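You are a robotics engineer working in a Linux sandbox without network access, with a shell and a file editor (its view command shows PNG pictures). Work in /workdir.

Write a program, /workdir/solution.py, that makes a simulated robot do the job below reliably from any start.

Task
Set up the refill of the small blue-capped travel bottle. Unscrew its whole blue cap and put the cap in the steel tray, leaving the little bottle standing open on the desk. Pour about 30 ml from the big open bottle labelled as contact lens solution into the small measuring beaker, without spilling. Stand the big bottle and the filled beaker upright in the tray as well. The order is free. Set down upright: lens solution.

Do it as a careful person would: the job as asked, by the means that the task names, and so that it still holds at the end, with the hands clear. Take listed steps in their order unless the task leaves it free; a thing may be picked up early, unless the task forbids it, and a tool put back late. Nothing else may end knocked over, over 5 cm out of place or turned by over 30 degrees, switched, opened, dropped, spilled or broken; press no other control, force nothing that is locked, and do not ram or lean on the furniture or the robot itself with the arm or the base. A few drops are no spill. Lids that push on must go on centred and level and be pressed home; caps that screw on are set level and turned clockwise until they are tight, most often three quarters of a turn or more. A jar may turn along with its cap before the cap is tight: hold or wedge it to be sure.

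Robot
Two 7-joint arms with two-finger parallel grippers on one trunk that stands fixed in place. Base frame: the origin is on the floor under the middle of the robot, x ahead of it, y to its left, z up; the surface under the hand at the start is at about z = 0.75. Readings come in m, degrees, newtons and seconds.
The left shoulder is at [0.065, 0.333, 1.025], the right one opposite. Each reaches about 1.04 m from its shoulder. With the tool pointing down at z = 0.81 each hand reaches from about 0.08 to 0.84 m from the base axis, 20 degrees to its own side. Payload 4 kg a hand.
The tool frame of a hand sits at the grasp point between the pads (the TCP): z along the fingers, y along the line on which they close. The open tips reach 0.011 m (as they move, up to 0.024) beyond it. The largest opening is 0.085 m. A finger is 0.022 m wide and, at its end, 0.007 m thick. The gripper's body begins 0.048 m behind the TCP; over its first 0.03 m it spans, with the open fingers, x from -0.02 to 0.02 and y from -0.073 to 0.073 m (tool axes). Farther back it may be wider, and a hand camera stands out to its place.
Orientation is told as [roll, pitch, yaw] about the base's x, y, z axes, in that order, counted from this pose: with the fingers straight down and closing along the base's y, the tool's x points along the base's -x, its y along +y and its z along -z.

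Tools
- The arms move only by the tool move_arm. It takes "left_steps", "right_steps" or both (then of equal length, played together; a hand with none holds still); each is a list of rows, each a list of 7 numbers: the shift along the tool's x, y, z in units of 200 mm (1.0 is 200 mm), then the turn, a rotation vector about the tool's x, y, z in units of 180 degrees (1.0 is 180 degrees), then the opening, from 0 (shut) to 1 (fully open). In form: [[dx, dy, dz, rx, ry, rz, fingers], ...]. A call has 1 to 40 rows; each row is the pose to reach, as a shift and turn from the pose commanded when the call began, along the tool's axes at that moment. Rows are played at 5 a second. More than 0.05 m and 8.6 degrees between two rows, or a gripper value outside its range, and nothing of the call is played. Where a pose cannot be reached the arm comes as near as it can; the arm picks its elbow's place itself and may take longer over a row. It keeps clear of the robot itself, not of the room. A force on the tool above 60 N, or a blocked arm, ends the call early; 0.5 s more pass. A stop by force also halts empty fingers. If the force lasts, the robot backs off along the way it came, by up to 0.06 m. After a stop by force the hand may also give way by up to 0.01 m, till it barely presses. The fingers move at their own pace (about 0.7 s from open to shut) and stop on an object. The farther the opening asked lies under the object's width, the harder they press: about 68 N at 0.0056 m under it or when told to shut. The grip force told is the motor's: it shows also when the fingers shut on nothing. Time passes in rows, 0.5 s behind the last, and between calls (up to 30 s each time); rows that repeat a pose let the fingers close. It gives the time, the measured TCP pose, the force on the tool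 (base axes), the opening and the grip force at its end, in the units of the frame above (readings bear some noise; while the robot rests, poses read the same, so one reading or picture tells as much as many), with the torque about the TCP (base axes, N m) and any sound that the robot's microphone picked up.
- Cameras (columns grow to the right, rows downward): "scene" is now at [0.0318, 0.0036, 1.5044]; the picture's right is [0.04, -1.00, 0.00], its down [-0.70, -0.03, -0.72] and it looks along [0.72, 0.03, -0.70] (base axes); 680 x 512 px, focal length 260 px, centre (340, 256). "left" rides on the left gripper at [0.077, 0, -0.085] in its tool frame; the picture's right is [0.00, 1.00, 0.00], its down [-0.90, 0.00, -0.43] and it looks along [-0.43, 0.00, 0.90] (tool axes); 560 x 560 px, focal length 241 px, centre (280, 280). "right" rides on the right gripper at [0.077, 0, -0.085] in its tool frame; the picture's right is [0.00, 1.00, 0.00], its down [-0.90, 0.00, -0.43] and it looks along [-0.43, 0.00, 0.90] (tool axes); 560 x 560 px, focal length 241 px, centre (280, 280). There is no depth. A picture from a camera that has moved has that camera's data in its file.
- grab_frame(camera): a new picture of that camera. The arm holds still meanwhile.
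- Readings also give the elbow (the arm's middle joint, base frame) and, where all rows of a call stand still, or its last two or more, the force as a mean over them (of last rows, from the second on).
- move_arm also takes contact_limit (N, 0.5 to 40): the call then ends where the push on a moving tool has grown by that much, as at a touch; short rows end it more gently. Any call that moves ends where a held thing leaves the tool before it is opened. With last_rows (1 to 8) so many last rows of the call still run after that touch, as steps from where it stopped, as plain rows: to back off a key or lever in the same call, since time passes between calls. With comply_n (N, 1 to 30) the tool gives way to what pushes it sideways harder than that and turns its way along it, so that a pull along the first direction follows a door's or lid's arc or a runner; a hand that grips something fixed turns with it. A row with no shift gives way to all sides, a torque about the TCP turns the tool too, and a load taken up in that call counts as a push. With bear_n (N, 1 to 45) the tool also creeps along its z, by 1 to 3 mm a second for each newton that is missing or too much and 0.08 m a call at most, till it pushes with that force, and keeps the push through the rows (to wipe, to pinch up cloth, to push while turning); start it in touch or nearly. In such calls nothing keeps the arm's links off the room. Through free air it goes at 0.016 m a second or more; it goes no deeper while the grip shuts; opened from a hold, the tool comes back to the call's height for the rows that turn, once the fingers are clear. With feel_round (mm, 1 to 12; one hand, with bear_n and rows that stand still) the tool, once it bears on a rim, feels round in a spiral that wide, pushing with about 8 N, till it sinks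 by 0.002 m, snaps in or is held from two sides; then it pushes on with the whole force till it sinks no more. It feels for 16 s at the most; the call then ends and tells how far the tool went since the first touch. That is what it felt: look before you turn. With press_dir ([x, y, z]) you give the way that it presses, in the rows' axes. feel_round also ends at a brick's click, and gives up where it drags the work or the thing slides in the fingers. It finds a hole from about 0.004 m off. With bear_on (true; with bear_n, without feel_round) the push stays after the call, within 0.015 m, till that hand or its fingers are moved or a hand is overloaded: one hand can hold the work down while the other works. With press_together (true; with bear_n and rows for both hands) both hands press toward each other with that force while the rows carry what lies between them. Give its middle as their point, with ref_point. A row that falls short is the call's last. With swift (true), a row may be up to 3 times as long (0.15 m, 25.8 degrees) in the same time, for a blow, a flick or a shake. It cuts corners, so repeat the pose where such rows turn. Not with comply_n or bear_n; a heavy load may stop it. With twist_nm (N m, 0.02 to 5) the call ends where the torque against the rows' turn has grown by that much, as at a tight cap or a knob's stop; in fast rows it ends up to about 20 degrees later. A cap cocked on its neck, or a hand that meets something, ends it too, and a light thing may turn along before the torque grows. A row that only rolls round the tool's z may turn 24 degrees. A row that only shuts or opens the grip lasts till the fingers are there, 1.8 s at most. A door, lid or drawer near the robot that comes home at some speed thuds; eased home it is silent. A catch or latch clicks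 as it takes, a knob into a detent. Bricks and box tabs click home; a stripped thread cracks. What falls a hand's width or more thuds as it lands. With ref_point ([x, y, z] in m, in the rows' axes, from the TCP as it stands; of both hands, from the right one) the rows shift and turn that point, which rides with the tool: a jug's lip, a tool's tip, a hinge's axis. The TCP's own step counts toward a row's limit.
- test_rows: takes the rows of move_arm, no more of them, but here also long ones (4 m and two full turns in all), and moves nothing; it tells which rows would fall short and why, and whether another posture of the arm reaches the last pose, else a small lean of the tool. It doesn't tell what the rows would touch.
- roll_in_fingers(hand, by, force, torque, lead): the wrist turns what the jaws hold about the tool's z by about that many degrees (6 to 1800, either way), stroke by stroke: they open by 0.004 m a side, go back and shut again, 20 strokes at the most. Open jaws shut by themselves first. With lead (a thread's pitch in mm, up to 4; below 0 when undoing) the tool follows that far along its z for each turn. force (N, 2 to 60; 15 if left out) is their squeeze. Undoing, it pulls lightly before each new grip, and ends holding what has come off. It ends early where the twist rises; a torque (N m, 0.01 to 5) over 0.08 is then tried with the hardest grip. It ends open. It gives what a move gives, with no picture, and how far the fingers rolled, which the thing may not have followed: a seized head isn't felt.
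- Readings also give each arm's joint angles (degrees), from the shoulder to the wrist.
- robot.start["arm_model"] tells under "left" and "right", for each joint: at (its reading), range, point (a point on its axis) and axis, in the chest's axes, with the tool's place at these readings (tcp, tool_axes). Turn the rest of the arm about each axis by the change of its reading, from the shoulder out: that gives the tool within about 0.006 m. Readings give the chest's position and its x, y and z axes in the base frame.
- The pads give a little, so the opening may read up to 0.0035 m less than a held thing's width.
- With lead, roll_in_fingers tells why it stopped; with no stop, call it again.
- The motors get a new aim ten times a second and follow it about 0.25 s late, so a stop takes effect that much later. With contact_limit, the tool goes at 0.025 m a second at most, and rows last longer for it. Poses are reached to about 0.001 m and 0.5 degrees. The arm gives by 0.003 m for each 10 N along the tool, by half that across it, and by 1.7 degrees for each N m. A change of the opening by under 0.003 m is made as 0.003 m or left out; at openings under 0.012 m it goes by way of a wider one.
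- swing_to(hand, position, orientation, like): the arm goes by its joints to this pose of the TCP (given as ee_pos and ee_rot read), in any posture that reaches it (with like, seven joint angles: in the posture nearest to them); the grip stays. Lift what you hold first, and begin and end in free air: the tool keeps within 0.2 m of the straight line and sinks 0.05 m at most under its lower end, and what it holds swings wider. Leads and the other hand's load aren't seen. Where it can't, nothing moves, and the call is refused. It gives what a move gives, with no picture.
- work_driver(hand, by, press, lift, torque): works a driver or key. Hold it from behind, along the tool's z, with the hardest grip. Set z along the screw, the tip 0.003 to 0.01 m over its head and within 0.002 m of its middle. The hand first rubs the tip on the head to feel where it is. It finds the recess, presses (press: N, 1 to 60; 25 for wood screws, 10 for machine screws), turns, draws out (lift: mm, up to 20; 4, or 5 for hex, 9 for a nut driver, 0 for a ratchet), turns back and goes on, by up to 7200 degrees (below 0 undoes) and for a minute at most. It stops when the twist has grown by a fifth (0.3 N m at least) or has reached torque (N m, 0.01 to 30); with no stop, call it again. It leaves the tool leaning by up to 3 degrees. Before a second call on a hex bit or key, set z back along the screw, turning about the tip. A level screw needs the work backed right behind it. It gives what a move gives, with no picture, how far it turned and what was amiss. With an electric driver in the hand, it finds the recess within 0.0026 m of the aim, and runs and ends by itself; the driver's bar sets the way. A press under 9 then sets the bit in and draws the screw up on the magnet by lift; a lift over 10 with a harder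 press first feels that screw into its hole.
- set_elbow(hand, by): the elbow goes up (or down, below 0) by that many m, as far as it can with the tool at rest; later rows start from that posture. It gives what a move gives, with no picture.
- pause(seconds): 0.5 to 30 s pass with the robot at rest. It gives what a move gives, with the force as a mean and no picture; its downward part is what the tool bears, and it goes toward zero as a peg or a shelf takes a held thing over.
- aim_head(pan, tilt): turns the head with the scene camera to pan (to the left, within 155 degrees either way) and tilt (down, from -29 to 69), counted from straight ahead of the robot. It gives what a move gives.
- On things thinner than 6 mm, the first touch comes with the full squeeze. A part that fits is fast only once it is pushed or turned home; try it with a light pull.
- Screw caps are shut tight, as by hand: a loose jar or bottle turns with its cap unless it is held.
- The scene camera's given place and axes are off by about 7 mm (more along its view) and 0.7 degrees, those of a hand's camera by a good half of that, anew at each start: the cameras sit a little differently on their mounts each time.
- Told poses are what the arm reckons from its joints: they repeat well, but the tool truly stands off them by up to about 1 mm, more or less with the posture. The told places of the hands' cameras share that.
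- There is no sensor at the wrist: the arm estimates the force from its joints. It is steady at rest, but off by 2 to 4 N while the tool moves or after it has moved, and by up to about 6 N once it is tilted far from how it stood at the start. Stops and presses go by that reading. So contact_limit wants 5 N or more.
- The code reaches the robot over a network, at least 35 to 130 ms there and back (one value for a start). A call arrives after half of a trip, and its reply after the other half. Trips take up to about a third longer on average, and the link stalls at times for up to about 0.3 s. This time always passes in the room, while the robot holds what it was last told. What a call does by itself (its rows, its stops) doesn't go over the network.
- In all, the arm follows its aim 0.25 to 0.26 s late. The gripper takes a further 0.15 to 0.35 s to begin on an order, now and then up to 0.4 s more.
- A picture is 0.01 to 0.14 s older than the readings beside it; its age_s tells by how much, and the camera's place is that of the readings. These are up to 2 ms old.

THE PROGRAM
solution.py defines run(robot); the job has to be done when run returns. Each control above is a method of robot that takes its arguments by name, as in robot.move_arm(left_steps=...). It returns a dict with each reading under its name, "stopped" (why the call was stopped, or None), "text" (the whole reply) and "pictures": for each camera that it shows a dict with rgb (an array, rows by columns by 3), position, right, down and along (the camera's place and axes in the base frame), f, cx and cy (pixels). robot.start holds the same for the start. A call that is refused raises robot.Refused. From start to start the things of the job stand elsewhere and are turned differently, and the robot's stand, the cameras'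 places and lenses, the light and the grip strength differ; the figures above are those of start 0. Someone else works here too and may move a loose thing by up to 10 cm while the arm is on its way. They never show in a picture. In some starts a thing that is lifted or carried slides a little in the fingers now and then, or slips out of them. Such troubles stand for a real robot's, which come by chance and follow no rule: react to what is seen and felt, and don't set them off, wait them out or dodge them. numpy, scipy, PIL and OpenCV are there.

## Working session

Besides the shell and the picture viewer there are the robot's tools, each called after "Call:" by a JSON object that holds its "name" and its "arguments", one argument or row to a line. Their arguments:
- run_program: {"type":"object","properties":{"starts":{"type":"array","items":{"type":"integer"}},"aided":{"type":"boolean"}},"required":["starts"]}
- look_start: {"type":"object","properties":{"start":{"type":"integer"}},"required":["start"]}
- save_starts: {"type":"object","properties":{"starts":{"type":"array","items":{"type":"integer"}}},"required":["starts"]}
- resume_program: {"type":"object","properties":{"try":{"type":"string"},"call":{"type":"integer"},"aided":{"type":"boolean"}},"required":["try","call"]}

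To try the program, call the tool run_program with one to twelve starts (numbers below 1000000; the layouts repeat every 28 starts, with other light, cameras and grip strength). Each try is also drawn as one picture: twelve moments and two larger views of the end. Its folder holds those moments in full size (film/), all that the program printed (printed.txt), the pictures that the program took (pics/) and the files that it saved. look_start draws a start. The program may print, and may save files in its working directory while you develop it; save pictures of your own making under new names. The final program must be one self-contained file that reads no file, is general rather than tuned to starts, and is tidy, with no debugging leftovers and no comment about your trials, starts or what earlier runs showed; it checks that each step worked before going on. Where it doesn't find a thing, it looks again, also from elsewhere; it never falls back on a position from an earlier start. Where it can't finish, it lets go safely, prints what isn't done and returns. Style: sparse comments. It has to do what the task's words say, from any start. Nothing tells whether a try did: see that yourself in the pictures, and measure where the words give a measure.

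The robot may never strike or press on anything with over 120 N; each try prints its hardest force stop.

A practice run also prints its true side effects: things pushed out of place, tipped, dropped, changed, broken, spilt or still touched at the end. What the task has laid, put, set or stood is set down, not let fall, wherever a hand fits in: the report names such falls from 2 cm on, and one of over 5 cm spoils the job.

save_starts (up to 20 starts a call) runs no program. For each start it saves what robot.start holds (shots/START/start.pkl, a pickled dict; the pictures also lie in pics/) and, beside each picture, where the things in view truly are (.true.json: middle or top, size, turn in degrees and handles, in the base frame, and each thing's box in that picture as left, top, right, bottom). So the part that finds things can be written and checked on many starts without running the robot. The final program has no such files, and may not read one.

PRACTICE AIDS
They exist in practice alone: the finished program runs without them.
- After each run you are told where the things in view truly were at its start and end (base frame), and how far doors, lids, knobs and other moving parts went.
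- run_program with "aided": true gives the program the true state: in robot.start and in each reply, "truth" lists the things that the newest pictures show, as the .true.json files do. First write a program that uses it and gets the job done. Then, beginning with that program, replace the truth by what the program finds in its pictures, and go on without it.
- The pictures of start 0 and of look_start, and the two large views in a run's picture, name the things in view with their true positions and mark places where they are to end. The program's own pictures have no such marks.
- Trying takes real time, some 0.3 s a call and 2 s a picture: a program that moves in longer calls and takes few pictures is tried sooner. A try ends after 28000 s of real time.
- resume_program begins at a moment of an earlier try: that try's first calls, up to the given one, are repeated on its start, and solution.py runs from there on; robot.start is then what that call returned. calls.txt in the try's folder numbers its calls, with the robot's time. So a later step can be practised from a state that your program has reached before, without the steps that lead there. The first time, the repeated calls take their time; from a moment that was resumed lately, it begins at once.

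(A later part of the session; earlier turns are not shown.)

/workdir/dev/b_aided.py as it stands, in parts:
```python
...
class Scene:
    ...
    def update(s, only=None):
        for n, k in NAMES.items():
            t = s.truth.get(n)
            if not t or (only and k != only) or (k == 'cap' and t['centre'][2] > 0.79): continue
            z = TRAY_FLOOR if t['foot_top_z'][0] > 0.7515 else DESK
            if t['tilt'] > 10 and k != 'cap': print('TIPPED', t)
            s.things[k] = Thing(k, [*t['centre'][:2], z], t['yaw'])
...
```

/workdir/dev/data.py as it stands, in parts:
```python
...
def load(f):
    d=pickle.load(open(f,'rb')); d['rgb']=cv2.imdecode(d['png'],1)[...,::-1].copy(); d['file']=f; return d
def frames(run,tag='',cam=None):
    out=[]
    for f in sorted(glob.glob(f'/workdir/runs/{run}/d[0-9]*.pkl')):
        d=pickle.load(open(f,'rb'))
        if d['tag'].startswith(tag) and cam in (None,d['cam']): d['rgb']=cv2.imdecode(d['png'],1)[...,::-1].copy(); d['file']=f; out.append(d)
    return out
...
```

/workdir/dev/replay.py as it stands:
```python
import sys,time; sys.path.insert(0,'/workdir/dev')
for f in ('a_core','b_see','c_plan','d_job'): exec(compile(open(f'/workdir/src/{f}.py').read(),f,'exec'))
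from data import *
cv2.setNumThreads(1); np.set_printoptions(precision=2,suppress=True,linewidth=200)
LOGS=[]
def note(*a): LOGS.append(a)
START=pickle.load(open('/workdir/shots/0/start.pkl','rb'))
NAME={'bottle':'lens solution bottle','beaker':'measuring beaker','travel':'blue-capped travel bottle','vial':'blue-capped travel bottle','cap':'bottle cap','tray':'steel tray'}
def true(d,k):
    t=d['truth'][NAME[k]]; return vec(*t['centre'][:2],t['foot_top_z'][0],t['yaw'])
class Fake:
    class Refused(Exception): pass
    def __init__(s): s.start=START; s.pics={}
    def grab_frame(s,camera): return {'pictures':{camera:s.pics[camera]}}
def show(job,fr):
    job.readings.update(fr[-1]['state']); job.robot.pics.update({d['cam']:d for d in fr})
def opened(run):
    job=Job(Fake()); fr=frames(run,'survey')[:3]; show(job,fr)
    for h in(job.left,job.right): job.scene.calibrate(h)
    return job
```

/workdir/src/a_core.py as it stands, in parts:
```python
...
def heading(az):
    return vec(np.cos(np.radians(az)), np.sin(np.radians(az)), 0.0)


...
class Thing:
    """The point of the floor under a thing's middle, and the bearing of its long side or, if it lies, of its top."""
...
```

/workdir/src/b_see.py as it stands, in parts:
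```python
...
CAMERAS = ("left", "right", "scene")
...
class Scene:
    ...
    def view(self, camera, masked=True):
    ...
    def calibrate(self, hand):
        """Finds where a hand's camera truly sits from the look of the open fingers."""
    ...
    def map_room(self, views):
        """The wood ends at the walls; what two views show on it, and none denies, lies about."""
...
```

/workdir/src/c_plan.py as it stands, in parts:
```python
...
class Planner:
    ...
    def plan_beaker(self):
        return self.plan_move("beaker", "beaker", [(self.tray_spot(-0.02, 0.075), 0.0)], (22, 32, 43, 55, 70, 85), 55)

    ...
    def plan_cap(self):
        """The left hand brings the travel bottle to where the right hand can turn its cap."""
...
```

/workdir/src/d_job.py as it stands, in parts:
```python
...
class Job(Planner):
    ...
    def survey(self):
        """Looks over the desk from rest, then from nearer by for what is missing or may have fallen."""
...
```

Call:
{"name": "run_program", "arguments": {
  "starts": [101,102,103,104,105,106,107,108,109,110,111,112]
}}

```text
start 101: the program ran to its end; ended at 548 s after 312 calls; force stops 0; side effects: none; picture: runs/023_start101/film.png
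truly, at the start (base frame, m): blue-capped travel bottle middle [0.879, 0.218, 0.79], turned -80.0 degrees; steel tray top [0.52, 0.123, 0.753], turned -92.0 degrees; lens solution bottle middle [0.936, 0.071, 0.856], turned -71.0 degrees; measuring beaker middle [0.891, 0.302, 0.781], turned 65.0 degrees; steel tray middle [0.52, 0.123, 0.759], turned -90.0 degrees
truly, at the end (base frame, m): blue-capped travel bottle middle [0.871, 0.213, 0.79], turned -78.0 degrees; steel tray top [0.52, 0.123, 0.753], turned -92.0 degrees; lens solution bottle middle [0.543, 0.043, 0.866], turned -92.0 degrees; measuring beaker middle [0.501, 0.198, 0.785], turned 48.0 degrees
truly, parts that move: blue flip lid turns from 0 (shut) to 150 (open) degrees: -0 at the start, -0 to 2.3 on the way, -0 at the end; pump head slides from 0 (shut) to 13 (open) mm: -0 at the start, -0 to -0 on the way, -0 at the end; pink flip lid turns from 0 (shut) to 150 (open) degrees: -0 at the start, -0 to -0 on the way, -0 at the end
Trouble: the bottle has slid in the fingers
Trouble: the bottle has slid in the fingers
Trouble: the bottle is not where it was
Trouble: the bottle is not where it was
Trouble: the bottle is not where it was
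Not done: pour 30 ml
The beaker holds about 0 ml.

start 102: the program ran to its end; ended at 784 s after 382 calls; force stops 0; side effects: none; picture: runs/023_start102/film.png
truly, at the start (base frame, m): blue-capped travel bottle middle [0.804, 0.097, 0.79], turned -80.0 degrees; steel tray top [0.447, 0.0, 0.753], turned -92.0 degrees; lens solution bottle middle [0.705, -0.106, 0.856], turned 118.0 degrees; measuring beaker middle [0.716, 0.32, 0.781], turned 85.0 degrees; steel tray middle [0.447, 0.0, 0.759], turned -90.0 degrees
truly, at the end (base frame, m): blue-capped travel bottle middle [0.805, 0.098, 0.79], turned -118.0 degrees; steel tray top [0.447, 0.0, 0.753], turned -92.0 degrees; lens solution bottle middle [0.474, -0.057, 0.86], turned 90.0 degrees; measuring beaker middle [0.431, 0.082, 0.785], turned 85.0 degrees
truly, parts that move: blue flip lid turns from 0 (shut) to 150 (open) degrees: -0 at the start, -0 to 2.4 on the way, -0 at the end; pump head slides from 0 (shut) to 13 (open) mm: -0 at the start, -0 to -0 on the way, -0 at the end; pink flip lid turns from 0 (shut) to 150 (open) degrees: -0 at the start, -0 to -0 on the way, -0 at the end
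Trouble: the left hand did not get there (stopped in row 8 (left hand): the held thing left the tool; the commanded pose is now the measured one)
Trouble: the left hand did not get there (stopped in row 6 (left hand): the held thing left the tool; the commanded pose is now the measured one)
The beaker holds about 29 ml.

start 103: the program ran to its end; ended at 259 s after 137 calls; force stops 0; side effects: none; picture: runs/023_start103/film.png
truly, at the start (base frame, m): blue-capped travel bottle middle [0.929, 0.056, 0.79], turned -80.0 degrees; steel tray top [0.57, -0.04, 0.753], turned -92.0 degrees; lens solution bottle middle [0.849, -0.227, 0.856], turned -14.0 degrees; measuring beaker middle [0.688, 0.266, 0.781], turned -123.0 degrees; steel tray middle [0.57, -0.04, 0.759], turned -90.0 degrees; screw pump middle [0.644, -0.017, 0.772], turned 33.0 degrees; pump head middle [0.707, -0.134, 0.765], slid to -0.0 (shut 0.0, open 0.013)
truly, at the end (base frame, m): blue-capped travel bottle middle [0.932, 0.054, 0.79], turned -80.0 degrees; steel tray top [0.57, -0.04, 0.753], turned -92.0 degrees; lens solution bottle middle [0.593, -0.102, 0.86], turned -86.0 degrees; measuring beaker middle [0.688, 0.266, 0.781], turned -123.0 degrees
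truly, parts that move: pump head slides from 0 (shut) to 13 (open) mm: -0 at the start, -0 to -0 on the way, -0 at the end; blue flip lid turns from 0 (shut) to 150 (open) degrees: -0 at the start, -0 to 1.9 on the way, -0 at the end
Not done: stand the beaker in the tray
Not done: pour 30 ml
The beaker holds about 0 ml.

start 104: the program ran to its end; ended at 484 s after 268 calls; force stops 0; side effects: none; picture: runs/023_start104/film.png
truly, at the start (base frame, m): blue-capped travel bottle middle [0.879, 0.228, 0.79], turned -80.0 degrees; steel tray top [0.52, 0.132, 0.753], turned -92.0 degrees; lens solution bottle middle [0.658, 0.165, 0.856], turned 119.0 degrees; measuring beaker middle [0.807, 0.121, 0.781], turned 163.0 degrees; steel tray middle [0.52, 0.132, 0.759], turned -90.0 degrees; funnel middle [0.7, 0.529, 0.781], turned -50.0 degrees; blue flip lid middle [0.879, 0.228, 0.837], turned to -0.0 degrees (shut 0.0, open 150.0); bottle cap middle [0.879, 0.228, 0.824], turned -80.0 degrees
truly, at the end (base frame, m): blue-capped travel bottle middle [0.879, 0.228, 0.79], turned -81.0 degrees; steel tray top [0.52, 0.132, 0.753], turned -92.0 degrees; lens solution bottle middle [0.543, 0.068, 0.86], turned 90.0 degrees; measuring beaker middle [0.5, 0.205, 0.785], turned 101.0 degrees; blue flip lid middle [0.482, 0.122, 0.776], turned to -0.0 degrees (shut 0.0, open 150.0); bottle cap middle [0.482, 0.122, 0.764], turned -148.0 degrees
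truly, parts that move: blue flip lid turns from 0 (shut) to 150 (open) degrees: -0 at the start, -0 to -0 on the way, -0 at the end; pump head slides from 0 (shut) to 13 (open) mm: -0 at the start, -0 to -0 on the way, -0 at the end; pink flip lid turns from 0 (shut) to 150 (open) degrees: -0 at the start, -0 to -0 on the way, -0 at the end
Trouble: the beaker is not where it was
The beaker holds about 28 ml.

start 105: the program ran to its end; ended at 506 s after 265 calls; force stops 0; side effects: none; picture: runs/023_start105/film.png
truly, at the start (base frame, m): blue-capped travel bottle middle [0.829, 0.101, 0.79], turned -80.0 degrees; steel tray top [0.47, 0.005, 0.753], turned -92.0 degrees; lens solution bottle middle [0.618, 0.008, 0.856], turned -145.0 degrees; measuring beaker middle [0.557, 0.34, 0.781], turned -80.0 degrees; steel tray middle [0.47, 0.005, 0.759], turned -90.0 degrees; funnel middle [0.65, 0.529, 0.781], turned -50.0 degrees
truly, at the end (base frame, m): blue-capped travel bottle middle [0.828, 0.101, 0.79], turned -84.0 degrees; steel tray top [0.47, 0.005, 0.753], turned -92.0 degrees; lens solution bottle middle [0.491, -0.055, 0.86], turned -84.0 degrees; measuring beaker middle [0.446, 0.083, 0.785], turned -79.0 degrees
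truly, parts that move: blue flip lid turns from 0 (shut) to 150 (open) degrees: -0 at the start, -0 to 0.7 on the way, -0 at the end; pump head slides from 0 (shut) to 13 (open) mm: -0 at the start, -0 to -0 on the way, -0 at the end; pink flip lid turns from 0 (shut) to 150 (open) degrees: -0 at the start, -0 to -0 on the way, -0 at the end
Trouble: the beaker is not where it was
The beaker holds about 31 ml.

start 106: the program ran to its end; ended at 522 s after 273 calls; force stops 0; side effects: none; picture: runs/023_start106/film.png
truly, at the start (base frame, m): blue-capped travel bottle middle [0.83, -0.079, 0.79], turned -80.0 degrees; steel tray top [0.47, -0.176, 0.753], turned -92.0 degrees; lens solution bottle middle [0.861, -0.201, 0.856], turned 146.0 degrees; measuring beaker middle [0.517, 0.129, 0.781], turned 32.0 degrees; steel tray middle [0.47, -0.176, 0.759], turned -90.0 degrees
truly, at the end (base frame, m): blue-capped travel bottle middle [0.83, -0.077, 0.79], turned -80.0 degrees; steel tray top [0.47, -0.176, 0.753], turned -92.0 degrees; lens solution bottle middle [0.489, -0.235, 0.86], turned 95.0 degrees; measuring beaker middle [0.451, -0.105, 0.785], turned 30.0 degrees; steel tray middle [0.47, -0.176, 0.759], turned -90.0 degrees
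truly, parts that move: blue flip lid turns from 0 (shut) to 150 (open) degrees: -0 at the start, -0 to 0.5 on the way, -0 at the end; pump head slides from 0 (shut) to 13 (open) mm: -0 at the start, -0 to -0 on the way, -0 at the end; pink flip lid turns from 0 (shut) to 150 (open) degrees: -0 at the start, -0 to -0 on the way, -0 at the end
Trouble: the beaker is not where it was
The beaker holds about 32 ml.

start 107: the program ran to its end; ended at 514 s after 266 calls; force stops 0; side effects: none; picture: runs/023_start107/film.png
truly, at the start (base frame, m): blue-capped travel bottle middle [0.867, 0.095, 0.79], turned -80.0 degrees; steel tray top [0.508, 0.0, 0.753], turned -92.0 degrees; lens solution bottle middle [0.836, -0.163, 0.856], turned -126.0 degrees; measuring beaker middle [0.856, 0.028, 0.781], turned -174.0 degrees; steel tray middle [0.508, 0.0, 0.759], turned -90.0 degrees; screw pump middle [0.724, 0.116, 0.767], turned -175.0 degrees; pump head middle [0.737, -0.017, 0.764], slid to -0.0 (shut 0.0, open 0.013)
truly, at the end (base frame, m): blue-capped travel bottle middle [0.868, 0.094, 0.79], turned -80.0 degrees; steel tray top [0.508, 0.0, 0.753], turned -92.0 degrees; lens solution bottle middle [0.536, -0.059, 0.86], turned -90.0 degrees; measuring beaker middle [0.494, 0.072, 0.785], turned 176.0 degrees
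truly, parts that move: pump head slides from 0 (shut) to 13 (open) mm: -0 at the start, -0 to -0 on the way, -0 at the end; blue flip lid turns from 0 (shut) to 150 (open) degrees: -0 at the start, -0 to 2.1 on the way, -0 at the end
The beaker holds about 29 ml.

start 108: the program ran to its end; ended at 431 s after 233 calls; force stops 0; side effects: none; picture: runs/023_start108/film.png
truly, at the start (base frame, m): blue-capped travel bottle middle [0.829, 0.161, 0.79], turned -80.0 degrees; steel tray top [0.47, 0.065, 0.753], turned -92.0 degrees; lens solution bottle middle [0.769, -0.011, 0.856], turned -12.0 degrees; measuring beaker middle [0.806, 0.298, 0.781], turned -122.0 degrees; funnel middle [0.65, 0.529, 0.781], turned -50.0 degrees; steel tray middle [0.47, 0.065, 0.759], turned -90.0 degrees
truly, at the end (base frame, m): blue-capped travel bottle middle [0.83, 0.161, 0.79], turned -81.0 degrees; steel tray top [0.47, 0.065, 0.753], turned -92.0 degrees; lens solution bottle middle [0.497, 0.007, 0.86], turned -90.0 degrees; measuring beaker middle [0.452, 0.141, 0.785], turned -122.0 degrees
truly, parts that move: blue flip lid turns from 0 (shut) to 150 (open) degrees: -0 at the start, -0 to 0.9 on the way, -0 at the end; pump head slides from 0 (shut) to 13 (open) mm: -0 at the start, -0 to -0 on the way, -0 at the end; pink flip lid turns from 0 (shut) to 150 (open) degrees: -0 at the start, -0 to -0 on the way, -0 at the end
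The beaker holds about 32 ml.

start 109: the program ran to its end; ended at 500 s after 263 calls; force stops 0; side effects: none; picture: runs/023_start109/film.png
truly, at the start (base frame, m): blue-capped travel bottle middle [0.835, 0.045, 0.79], turned -80.0 degrees; steel tray top [0.476, -0.05, 0.753], turned -92.0 degrees; lens solution bottle middle [0.606, -0.339, 0.856], turned 79.0 degrees; measuring beaker middle [0.708, 0.111, 0.781], turned 96.0 degrees; steel tray middle [0.476, -0.05, 0.759], turned -90.0 degrees
truly, at the end (base frame, m): blue-capped travel bottle middle [0.831, 0.042, 0.79], turned -77.0 degrees; steel tray top [0.474, -0.05, 0.753], turned -93.0 degrees; lens solution bottle middle [0.497, -0.114, 0.86], turned 89.0 degrees; measuring beaker middle [0.453, 0.03, 0.785], turned 96.0 degrees; blue flip lid middle [0.44, -0.14, 0.776], turned to -0.0 degrees (shut 0.0, open 150.0); bottle cap middle [0.44, -0.14, 0.764], turned -114.0 degrees
truly, parts that move: blue flip lid turns from 0 (shut) to 150 (open) degrees: -0 at the start, -0 to -0 on the way, -0 at the end; pump head slides from 0 (shut) to 13 (open) mm: -0 at the start, -0 to -0 on the way, -0 at the end
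Trouble: the bottle has slid in the fingers
Trouble: the left hand did not get there (stopped in row 3 (left hand): the held thing left the tool; the commanded pose is now the measured one)
The beaker holds about 28 ml.

start 110: the program ran to its end; ended at 433 s after 228 calls; force stops 0; side effects: none; picture: runs/023_start110/film.png
truly, at the start (base frame, m): blue-capped travel bottle middle [0.879, 0.219, 0.79], turned -80.0 degrees; steel tray top [0.52, 0.124, 0.753], turned -92.0 degrees; lens solution bottle middle [0.906, -0.053, 0.856], turned 146.0 degrees; measuring beaker middle [0.776, 0.226, 0.781], turned -73.0 degrees; steel tray middle [0.52, 0.124, 0.759], turned -90.0 degrees
truly, at the end (base frame, m): blue-capped travel bottle middle [0.881, 0.219, 0.79], turned -81.0 degrees; steel tray top [0.52, 0.124, 0.753], turned -92.0 degrees; lens solution bottle middle [0.544, 0.062, 0.86], turned 91.0 degrees; measuring beaker middle [0.497, 0.2, 0.785], turned -73.0 degrees
truly, parts that move: blue flip lid turns from 0 (shut) to 150 (open) degrees: -0 at the start, -0 to 0.1 on the way, -0 at the end; pump head slides from 0 (shut) to 13 (open) mm: -0 at the start, -0 to -0 on the way, -0 at the end
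The beaker holds about 30 ml.

start 111: the program ran to its end; ended at 439 s after 233 calls; force stops 0; side effects: none; picture: runs/023_start111/film.png
truly, at the start (base frame, m): blue-capped travel bottle middle [0.829, 0.145, 0.79], turned -80.0 degrees; steel tray top [0.47, 0.049, 0.753], turned -92.0 degrees; lens solution bottle middle [0.821, -0.062, 0.856], turned -103.0 degrees; measuring beaker middle [0.803, 0.25, 0.781], turned -90.0 degrees; steel tray middle [0.47, 0.049, 0.759], turned -90.0 degrees; blue flip lid middle [0.829, 0.145, 0.837], turned to -0.0 degrees (shut 0.0, open 150.0); bottle cap middle [0.829, 0.145, 0.824], turned -80.0 degrees
truly, at the end (base frame, m): blue-capped travel bottle middle [0.832, 0.146, 0.79], turned -80.0 degrees; steel tray top [0.47, 0.049, 0.753], turned -92.0 degrees; lens solution bottle middle [0.494, -0.018, 0.86], turned -90.0 degrees; measuring beaker middle [0.446, 0.124, 0.785], turned -90.0 degrees
truly, parts that move: blue flip lid turns from 0 (shut) to 150 (open) degrees: -0 at the start, -0 to -0 on the way, -0 at the end; pump head slides from 0 (shut) to 13 (open) mm: -0 at the start, -0 to -0 on the way, -0 at the end
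The beaker holds about 30 ml.

start 112: the program ran to its end; ended at 443 s after 236 calls; force stops 0; side effects: none; picture: runs/023_start112/film.png
truly, at the start (base frame, m): blue-capped travel bottle middle [0.829, 0.208, 0.79], turned -80.0 degrees; steel tray top [0.47, 0.112, 0.753], turned -92.0 degrees; lens solution bottle middle [0.571, -0.085, 0.856], turned 100.0 degrees; measuring beaker middle [0.77, 0.393, 0.781], turned 45.0 degrees; steel tray middle [0.47, 0.112, 0.759], turned -90.0 degrees; funnel middle [0.65, 0.529, 0.781], turned -50.0 degrees
truly, at the end (base frame, m): blue-capped travel bottle middle [0.818, 0.21, 0.79], turned -84.0 degrees; steel tray top [0.47, 0.112, 0.753], turned -92.0 degrees; lens solution bottle middle [0.496, 0.039, 0.86], turned 93.0 degrees; measuring beaker middle [0.452, 0.187, 0.785], turned 46.0 degrees
truly, parts that move: blue flip lid turns from 0 (shut) to 150 (open) degrees: -0 at the start, -0 to 2.7 on the way, -0 at the end; pump head slides from 0 (shut) to 13 (open) mm: -0 at the start, -0 to -0 on the way, -0 at the end; pink flip lid turns from 0 (shut) to 150 (open) degrees: -0 at the start, -0 to -0 on the way, -0 at the end
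The beaker holds about 33 ml.
```

View /workdir/runs/023_start101/film.png

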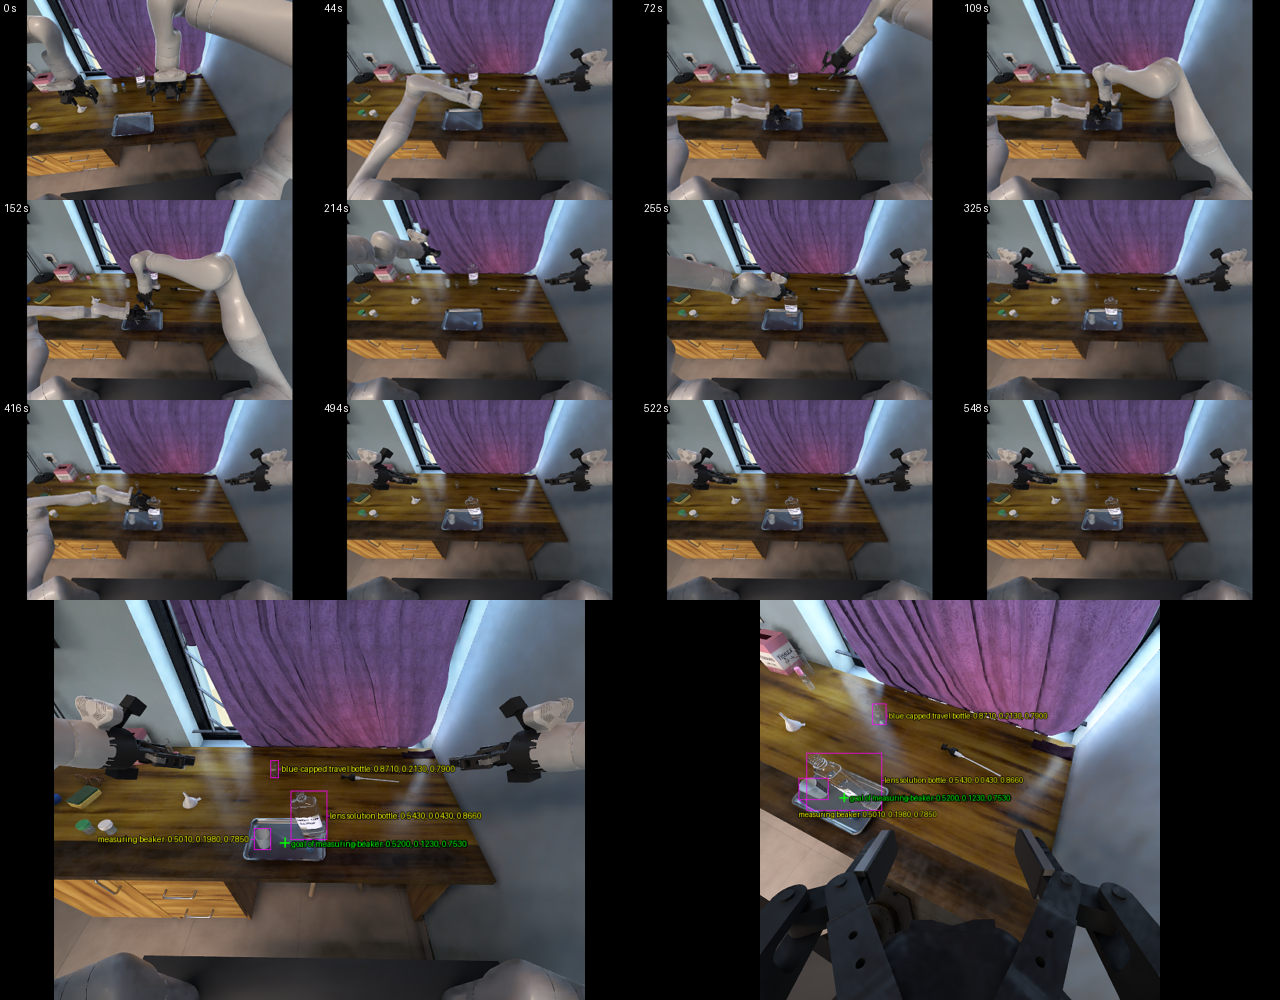

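View /workdir/runs/023_start103/film.png

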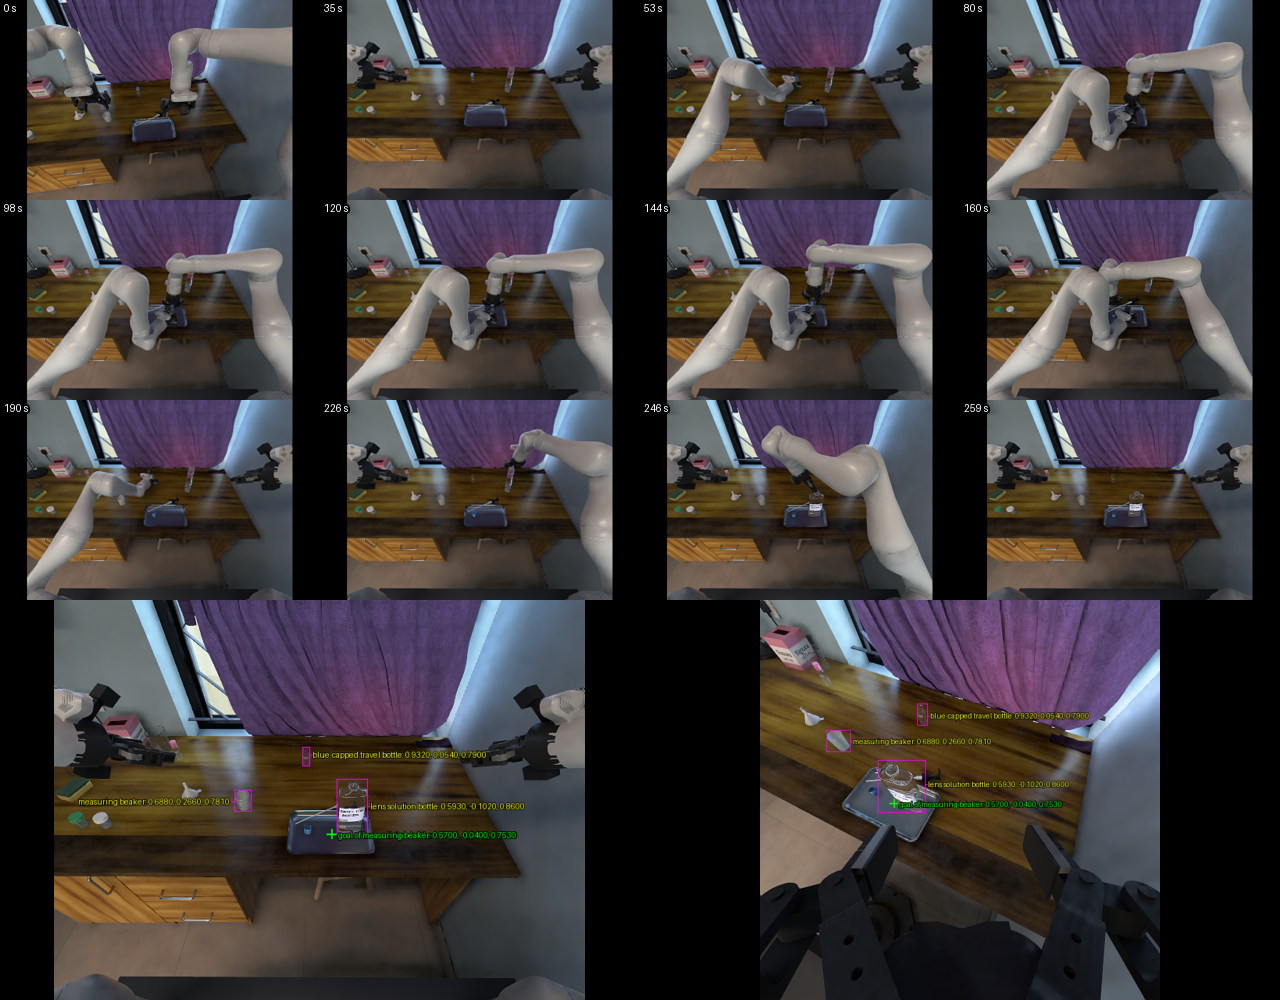

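```bash
cd /workdir/runs; ls 023_start101/pics | tr '\n' ' '; echo; ls 023_start103/pics | tr '\n' ' '; echo; sed -n '110,240p' 023_start101/calls.txt | cut -c1-150; cat ../dev/r3.py
```

```text
000_left.json 000_left.png 000_right.json 000_right.png 000_scene.json 000_scene.png 007_left.json 007_left.png 008_right.json 008_right.png 009_left.json 009_left.png 010_right.json 010_right.png 011_scene.json 011_scene.png 020_left.json 020_left.png 022_left.json 022_left.png 026_left.json 026_left.png 028_left.json 028_left.png 030_left.json 030_left.png 033_left.json 033_left.png 035_left.json 035_left.png 037_left.json 037_left.png 040_left.json 040_left.png 047_left.json 047_left.png 048_right.json 048_right.png 096_scene.json 096_scene.png 103_right.json 103_right.png 121_left.json 121_left.png 130_left.json 130_left.png 131_right.json 131_right.png 132_scene.json 132_scene.png 138_left.json 138_left.png 140_left.json 140_left.png 144_scene.json 144_scene.png 150_scene.json 150_scene.png 155_left.json 155_left.png 162_left.json 162_left.png 163_right.json 163_right.png 164_scene.json 164_scene.png 170_left.json 170_left.png 172_left.json 172_left.png 175_left.json 175_left.png 177_left.json 177_left.png 178_scene.json 178_scene.png 180_left.json 180_left.png 182_left.json 182_left.png 184_left.json 184_left.png 186_left.json 186_left.png 187_scene.json 187_scene.png 192_left.json 192_left.png 199_left.json 199_left.png 200_right.json 200_right.png 201_scene.json 201_scene.png 206_left.json 206_left.png 208_left.json 208_left.png 212_left.json 212_left.png 214_left.json 214_left.png 216_left.json 216_left.png 218_left.json 218_left.png 220_left.json 220_left.png 222_left.json 222_left.png 224_left.json 224_left.png 227_left.json 227_left.png 230_left.json 230_left.png 232_left.json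 232_left.png 234_left.json 234_left.png 236_left.json 236_left.png 238_left.json 238_left.png 249_left.json 249_left.png 250_right.json 250_right.png 251_scene.json 251_scene.png 256_left.json 256_left.png 258_left.json 258_left.png 262_left.json 262_left.png 264_left.json 264_left.png 266_left.json 266_left.png 268_left.json 268_left.png 270_left.json 270_left.png 273_left.json 273_left.png 275_left.json 275_left.png 277_left.json 277_left.png 280_left.json 280_left.png 290_left.json 290_left.png 291_right.json 291_right.png 292_scene.json 292_scene.png 297_left.json 297_left.png 300_left.json 300_left.png 301_right.json 301_right.png 302_scene.json 302_scene.png 310_left.json 310_left.png 311_right.json 311_right.png 312_scene.json 312_scene.png 317_left.json 317_left.png 319_left.json 319_left.png 320_right.json 320_right.png 321_scene.json 321_scene.png 329_left.json 329_left.png 330_right.json 330_right.png 331_scene.json 331_scene.png 336_left.json 336_left.png 337_right.json 337_right.png 338_scene.json 338_scene.png 346_left.json 346_left.png 347_right.json 347_right.png 348_scene.json 348_scene.png 
000_left.json 000_left.png 000_right.json 000_right.png 000_scene.json 000_scene.png 006_left.json 006_left.png 007_right.json 007_right.png 008_left.json 008_left.png 009_right.json 009_right.png 010_scene.json 010_scene.png 017_left.json 017_left.png 019_left.json 019_left.png 023_left.json 023_left.png 025_left.json 025_left.png 028_left.json 028_left.png 030_left.json 030_left.png 032_left.json 032_left.png 035_left.json 035_left.png 037_left.json 037_left.png 045_left.json 045_left.png 046_right.json 046_right.png 094_scene.json 094_scene.png 101_right.json 101_right.png 102_left.json 102_left.png 103_scene.json 103_scene.png 122_left.json 122_left.png 128_left.json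 128_left.png 129_right.json 129_right.png 130_scene.json 130_scene.png 136_right.json 136_right.png 138_right.json 138_right.png 144_scene.json 144_scene.png 148_scene.json 148_scene.png 153_right.json 153_right.png 154_left.json 154_left.png 155_scene.json 155_scene.png 161_left.json 161_left.png 162_right.json 162_right.png 163_scene.json 163_scene.png 
110 235.5 s move_arm
111 235.7 s grab_frame
112 237.0 s move_arm
113 237.1 s grab_frame
114 240.5 s move_arm
115 242.3 s move_arm
116 244.5 s move_arm
117 244.7 s grab_frame
118 247.0 s move_arm
119 249.8 s move_arm
120 250.8 s move_arm
121 252.8 s move_arm
122 255.0 s move_arm
123 255.1 s grab_frame
124 257.5 s move_arm
125 259.1 s move_arm
126 260.7 s move_arm
127 262.1 s move_arm
128 262.3 s grab_frame
129 263.4 s move_arm
130 264.5 s swing_to
131 266.7 s swing_to
132 268.9 s swing_to
133 270.5 s move_arm
134 270.7 s grab_frame
135 270.8 s grab_frame
136 271.0 s grab_frame
137 280.4 s move_arm
138 283.6 s swing_to
139 285.9 s swing_to
140 287.9 s move_arm
141 288.0 s grab_frame
142 289.3 s move_arm
143 289.4 s grab_frame
144 292.8 s move_arm
145 294.9 s move_arm
146 295.1 s grab_frame
147 296.8 s move_arm
148 296.9 s grab_frame
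149 297.2 s grab_frame
150 300.2 s move_arm
151 300.4 s grab_frame
152 302.5 s move_arm
153 302.6 s grab_frame
154 304.8 s move_arm
155 304.9 s grab_frame
156 307.6 s move_arm
157 307.7 s grab_frame
158 308.0 s grab_frame
159 311.0 s move_arm
160 313.0 s move_arm
161 314.7 s move_arm
162 316.1 s move_arm
163 316.2 s grab_frame
164 318.4 s move_arm
165 319.5 s swing_to
166 322.5 s swing_to
167 325.1 s swing_to
168 326.5 s move_arm
169 326.7 s grab_frame
170 326.8 s grab_frame
171 327.0 s grab_frame
172 333.7 s move_arm
173 336.5 s swing_to
174 339.4 s swing_to
175 341.1 s move_arm
176 341.2 s grab_frame
177 342.5 s move_arm
178 342.7 s grab_frame
179 346.1 s move_arm
180 348.4 s move_arm
181 348.5 s grab_frame
182 349.9 s move_arm
183 350.0 s grab_frame
184 352.2 s move_arm
185 352.3 s grab_frame
186 354.5 s move_arm
187 354.6 s grab_frame
188 358.0 s move_arm
189 358.3 s grab_frame
190 360.2 s move_arm
191 360.4 s grab_frame
192 361.9 s move_arm
193 362.0 s grab_frame
194 363.1 s swing_to
195 364.1 s move_arm
196 364.2 s grab_frame
197 365.8 s move_arm
198 365.9 s grab_frame
199 367.8 s move_arm
200 368.0 s grab_frame
201 371.3 s move_arm
202 371.4 s grab_frame
203 373.7 s move_arm
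204 373.9 s grab_frame
205 376.0 s move_arm
206 376.1 s grab_frame
207 378.3 s move_arm
208 380.2 s move_arm
209 381.8 s move_arm
210 382.8 s move_arm
211 385.0 s move_arm
212 386.6 s move_arm
213 389.6 s swing_to
214 392.4 s swing_to
215 393.4 s swing_to
216 393.5 s grab_frame
217 393.7 s grab_frame
218 393.8 s grab_frame
219 400.7 s move_arm
220 403.6 s swing_to
221 406.3 s swing_to
222 408.1 s move_arm
223 408.2 s grab_frame
224 410.4 s move_arm
225 410.5 s grab_frame
226 413.9 s move_arm
227 416.2 s move_arm
228 416.4 s grab_frame
229 417.7 s move_arm
230 417.8 s grab_frame
231 420.2 s move_arm
232 420.3 s grab_frame
233 422.9 s move_arm
234 423.0 s grab_frame
235 426.4 s move_arm
236 426.5 s grab_frame
237 427.7 s swing_to
238 428.7 s move_arm
239 428.8 s grab_frame
240 433.3 s move_arm
exec(open('/workdir/dev/replay.py').read())
def desc(r):
    if r is None: return 'NONE'
    return '%s c%.1f az%.0f dip%.0f lift%.2f'%(r.hand.name[0],r.cost,r.az,r.dip,r.poses[4][0][2]-r.poses[3][0][2])
for r in sys.argv[1:]:
    job=opened(r); S=job.scene; V=[S.view(c) for c in CAMERAS]; S.survey(V); S.map_room(V); t0=time.time(); out=[]
    for k in range(7):
        st=job.next_step()
        if not st: break
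        route,what,do=st; job.tries[what]+=1; out.append(route.kind+' '+desc(route)+(' WALLS' if S.relief is S.walls else ''))
        if do==job.put: job.things[route.kind]=route.goal
        elif do==job.pour: job.poured=30
        else:
            job.home=job.things['travel'].foot; S.kinds[-1:]=['vial','cap']; job.things['vial']=Thing('vial',job.things.pop('travel').foot); job.things['cap']=Thing('cap',job.cap_spots()[0][0]); S.seen=set(S.kinds); job.cap_is_laid=True
    print(r[9:],' | '.join(out),[s[0] for s in job.steps_left()] or '','%.0fs'%(time.time()-t0),flush=True)
```

```bash
cd /workdir; cat dev/replay.py; python3 - <<'E'
import cv2, numpy as np
def im(r,n): return cv2.resize(cv2.imread(f'runs/023_start{r}/pics/{n}.png'),(420,420))
a=[im(101,n+'_left') for n in ('212','220','224','238','262','270','273','275','277','280','297')]+[im(103,'101_right')]
cv2.imwrite('v/a.png',np.vstack([np.hstack(a[i:i+4]) for i in (0,4,8)]))
E
sed -n '240,262p' runs/023_start101/calls.txt | tr '\n' ';'; cat runs/023_start101/pics/273_left.json
```

```text
import sys,time; sys.path.insert(0,'/workdir/dev')
for f in ('a_core','b_see','c_plan','d_job'): exec(compile(open(f'/workdir/src/{f}.py').read(),f,'exec'))
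from data import *
cv2.setNumThreads(1); np.set_printoptions(precision=2,suppress=True,linewidth=200)
LOGS=[]
def note(*a): LOGS.append(a)
START=pickle.load(open('/workdir/shots/0/start.pkl','rb'))
NAME={'bottle':'lens solution bottle','beaker':'measuring beaker','travel':'blue-capped travel bottle','vial':'blue-capped travel bottle','cap':'bottle cap','tray':'steel tray'}
def true(d,k):
    t=d['truth'][NAME[k]]; return vec(*t['centre'][:2],t['foot_top_z'][0],t['yaw'])
class Fake:
    class Refused(Exception): pass
    def __init__(s): s.start=START; s.pics={}
    def grab_frame(s,camera): return {'pictures':{camera:s.pics[camera]}}
def show(job,fr):
    job.readings.update(fr[-1]['state']); job.robot.pics.update({d['cam']:d for d in fr})
def opened(run):
    job=Job(Fake()); fr=frames(run,'survey')[:3]; show(job,fr)
    for h in(job.left,job.right): job.scene.calibrate(h)
    return job
240 433.3 s move_arm;241 433.4 s grab_frame;242 435.9 s move_arm;243 436.0 s grab_frame;244 438.4 s move_arm;245 438.6 s grab_frame;246 440.7 s move_arm;247 442.2 s move_arm;248 444.1 s move_arm;249 445.1 s move_arm;250 446.5 s move_arm;251 448.2 s move_arm;252 451.2 s swing_to;253 454.0 s swing_to;254 455.1 s swing_to;255 455.2 s grab_frame;256 455.4 s grab_frame;257 455.5 s grab_frame;258 471.9 s move_arm;259 474.8 s swing_to;260 477.6 s swing_to;261 479.2 s move_arm;262 479.3 s grab_frame;{"position": [0.4824, 0.2529, 1.0093], "right": [-0.7466, 0.0417, -0.664], "down": [0.3984, 0.8274, -0.3959], "along": [0.5329, -0.5601, -0.6342], "f": 241.3, "cx": 280.0, "cy": 280.0, "age_s": 0.05}
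```

View /workdir/v/a.png

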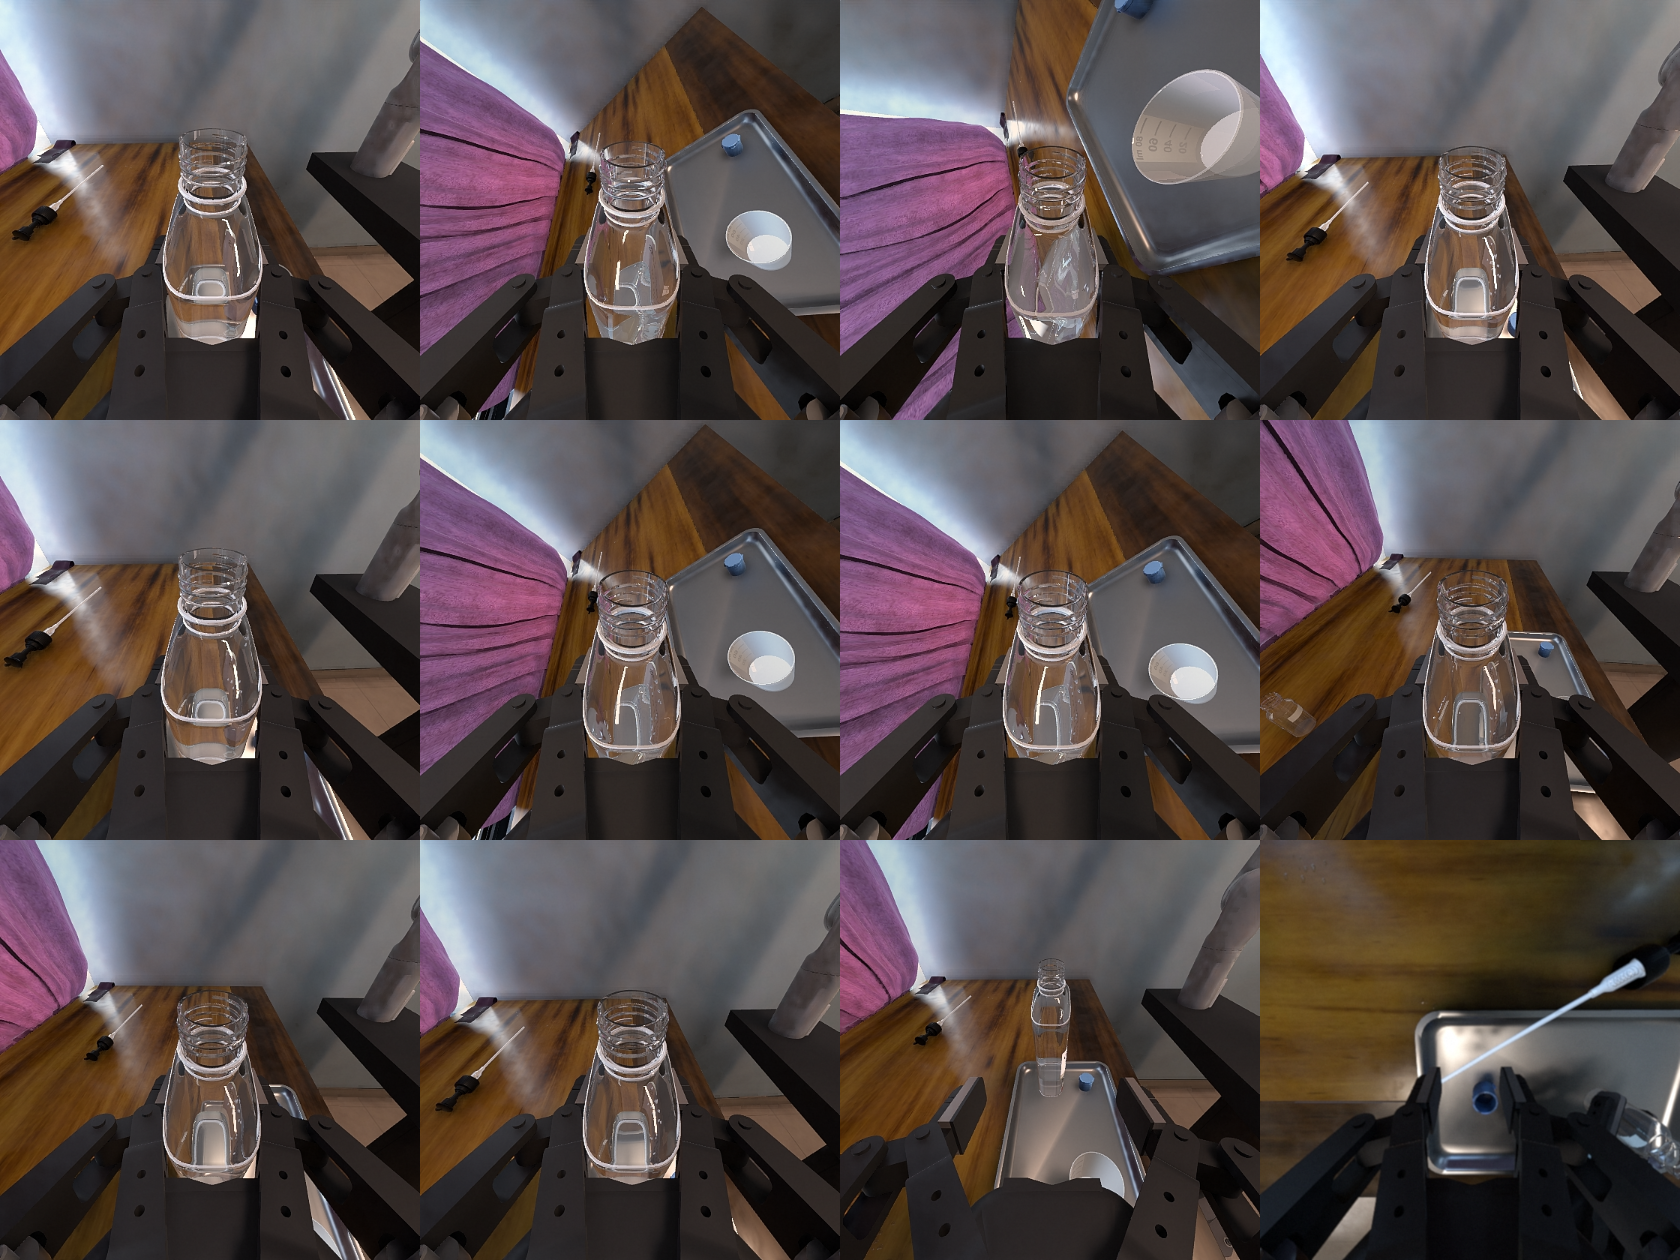

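```bash
cd /workdir; cat dev/data.py; cat > dev/u1.py <<'E'
exec(open('/workdir/dev/replay.py').read())
import json
def pic(run,n):
    d=json.load(open(f'/workdir/runs/{run}/pics/{n}.json')); d['rgb']=cv2.imread(f'/workdir/runs/{run}/pics/{n}.png')[...,::-1].copy(); return d
REST_STATE=frames('019_start93','survey')[2]['state']
def at(job,run,names):
    job.readings.update(REST_STATE)
    for n in names: job.robot.pics[n.split('_')[1]]=pic(run,n)
def begin(run,cal,first):
    job=Job(Fake()); at(job,run,cal)
    for h in(job.left,job.right): job.scene.calibrate(h)
    at(job,run,first); S=job.scene; V=[S.view(c) for c in CAMERAS]; S.survey(V); S.map_room(V); return job
def desc(r):
    if r is None: return 'NONE'
    return '%s c%.1f az%.0f dip%.0f lift%.2f'%(r.hand.name[0],r.cost,r.az,r.dip,r.poses[4][0][2]-r.poses[3][0][2])
E
cat > dev/u2.py <<'E'
exec(open('/workdir/dev/u1.py').read())
run='023_start103'
job=begin(run,['006_left','007_right'],['008_left','009_right','010_scene']); S=job.scene
print(S.tray,{k:t.foot for k,t in S.things.items()})
r=job.plan_cap(); print(desc(r),r.station.foot,r.station.az,r.station.lean)
job.home=job.things['travel'].foot; S.kinds[-1:]=['vial','cap']; job.things['vial']=Thing('vial',job.things.pop('travel').foot); job.cap_is_laid=True
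at(job,run,['161_left','162_right','163_scene']); V=[S.view(c) for c in CAMERAS]; S.survey(V); S.map_room(V)
print(S.seen,{k:t.foot.round(3).tolist() for k,t in S.things.items()})
m,y=S.tray; c=S.things['cap'].foot-(*m,0); print('cap',c@heading(y-90),c@heading(y))
print(desc(job.plan_beaker())); S.relief=S.walls; print(desc(job.plan_beaker()))
cv2.imwrite('v/a.png',np.hstack([cv2.resize(pic(run,n)['rgb'][...,::-1],(640,640)) for n in ('094_scene','101_right')]+[cv2.resize(pic(run,'163_scene')['rgb'][200:360,260:420,::-1],(640,640))]))
E
python3 dev/u2.py
```

```text
import pickle,glob,cv2,numpy as np,sys,os
def load(f):
    d=pickle.load(open(f,'rb')); d['rgb']=cv2.imdecode(d['png'],1)[...,::-1].copy(); d['file']=f; return d
def frames(run,tag='',cam=None):
    out=[]
    for f in sorted(glob.glob(f'/workdir/runs/{run}/d[0-9]*.pkl')):
        d=pickle.load(open(f,'rb'))
        if d['tag'].startswith(tag) and cam in (None,d['cam']): d['rgb']=cv2.imdecode(d['png'],1)[...,::-1].copy(); d['file']=f; out.append(d)
    return out
def proj(p,X):
    D=np.asarray(X)-p['position']; w=D@p['along']
    return np.stack([p['cx']+p['f']*(D@p['right'])/w, p['cy']+p['f']*(D@p['down'])/w],-1)
def sheet(ims,cols,out,labels=None):
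    h=max(i.shape[0] for i in ims);w=max(i.shape[1] for i in ims); rows=(len(ims)+cols-1)//cols
    M=np.zeros((rows*h,cols*w,3),np.uint8)
    for k,i in enumerate(ims):
        i=np.ascontiguousarray(i[...,::-1]) if i.ndim==3 else cv2.cvtColor(i,cv2.COLOR_GRAY2BGR)
        if labels: cv2.putText(i,str(labels[k]),(3,12),0,0.42,(0,255,255),1)
        M[k//cols*h:k//cols*h+i.shape[0],k%cols*w:k%cols*w+i.shape[1]]=i
    cv2.imwrite(out,M)
def crop(d,X,half,size):
    "square crop round the point X, half in metres"
    u,v=proj(d,X); r=half*d['f']/((np.asarray(X)-d['position'])@d['along']); k=size/(2*r)
    M=np.array([[k,0,size/2-k*(u-.5)-.5],[0,k,size/2-k*(v-.5)-.5]])
    return cv2.warpAffine(d['rgb'],M,(size,size),flags=cv2.INTER_CUBIC)
if __name__=='__main__':
    fr=frames(sys.argv[1],sys.argv[2]); sc=float(sys.argv[4]) if len(sys.argv)>4 else 1
    if len(sys.argv)>5: fr=eval('fr['+sys.argv[5]+']')
    sheet([cv2.resize(d['rgb'],None,fx=sc,fy=sc,interpolation=cv2.INTER_AREA) for d in fr],int(sys.argv[3]),'/workdir/v/a.png',[d['file'][-8:-4]+' '+d['tag'] for d in fr])
def runs(pat): return [os.path.basename(p) for p in sorted(glob.glob('/workdir/runs/'+pat))]
(array([ 0.57, -0.04]), np.float64(90.7116201929543)) {'bottle': array([ 0.85, -0.23,  0.75]), 'beaker': array([0.68, 0.26, 0.75]), 'travel': array([0.93, 0.05, 0.75])}
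l c1.6 az-18 dip24 lift0.05 [ 0.57 -0.08  0.76] -30 0
{'vial', 'bottle', 'beaker', 'cap'} {'bottle': [0.593, -0.105, 0.753], 'beaker': [0.685, 0.264, 0.75], 'vial': [0.926, 0.055, 0.75], 'cap': [0.572, 0.033, 0.753]}
cap 0.006286461586395088 0.07419067760132292
NONE
NONE
```

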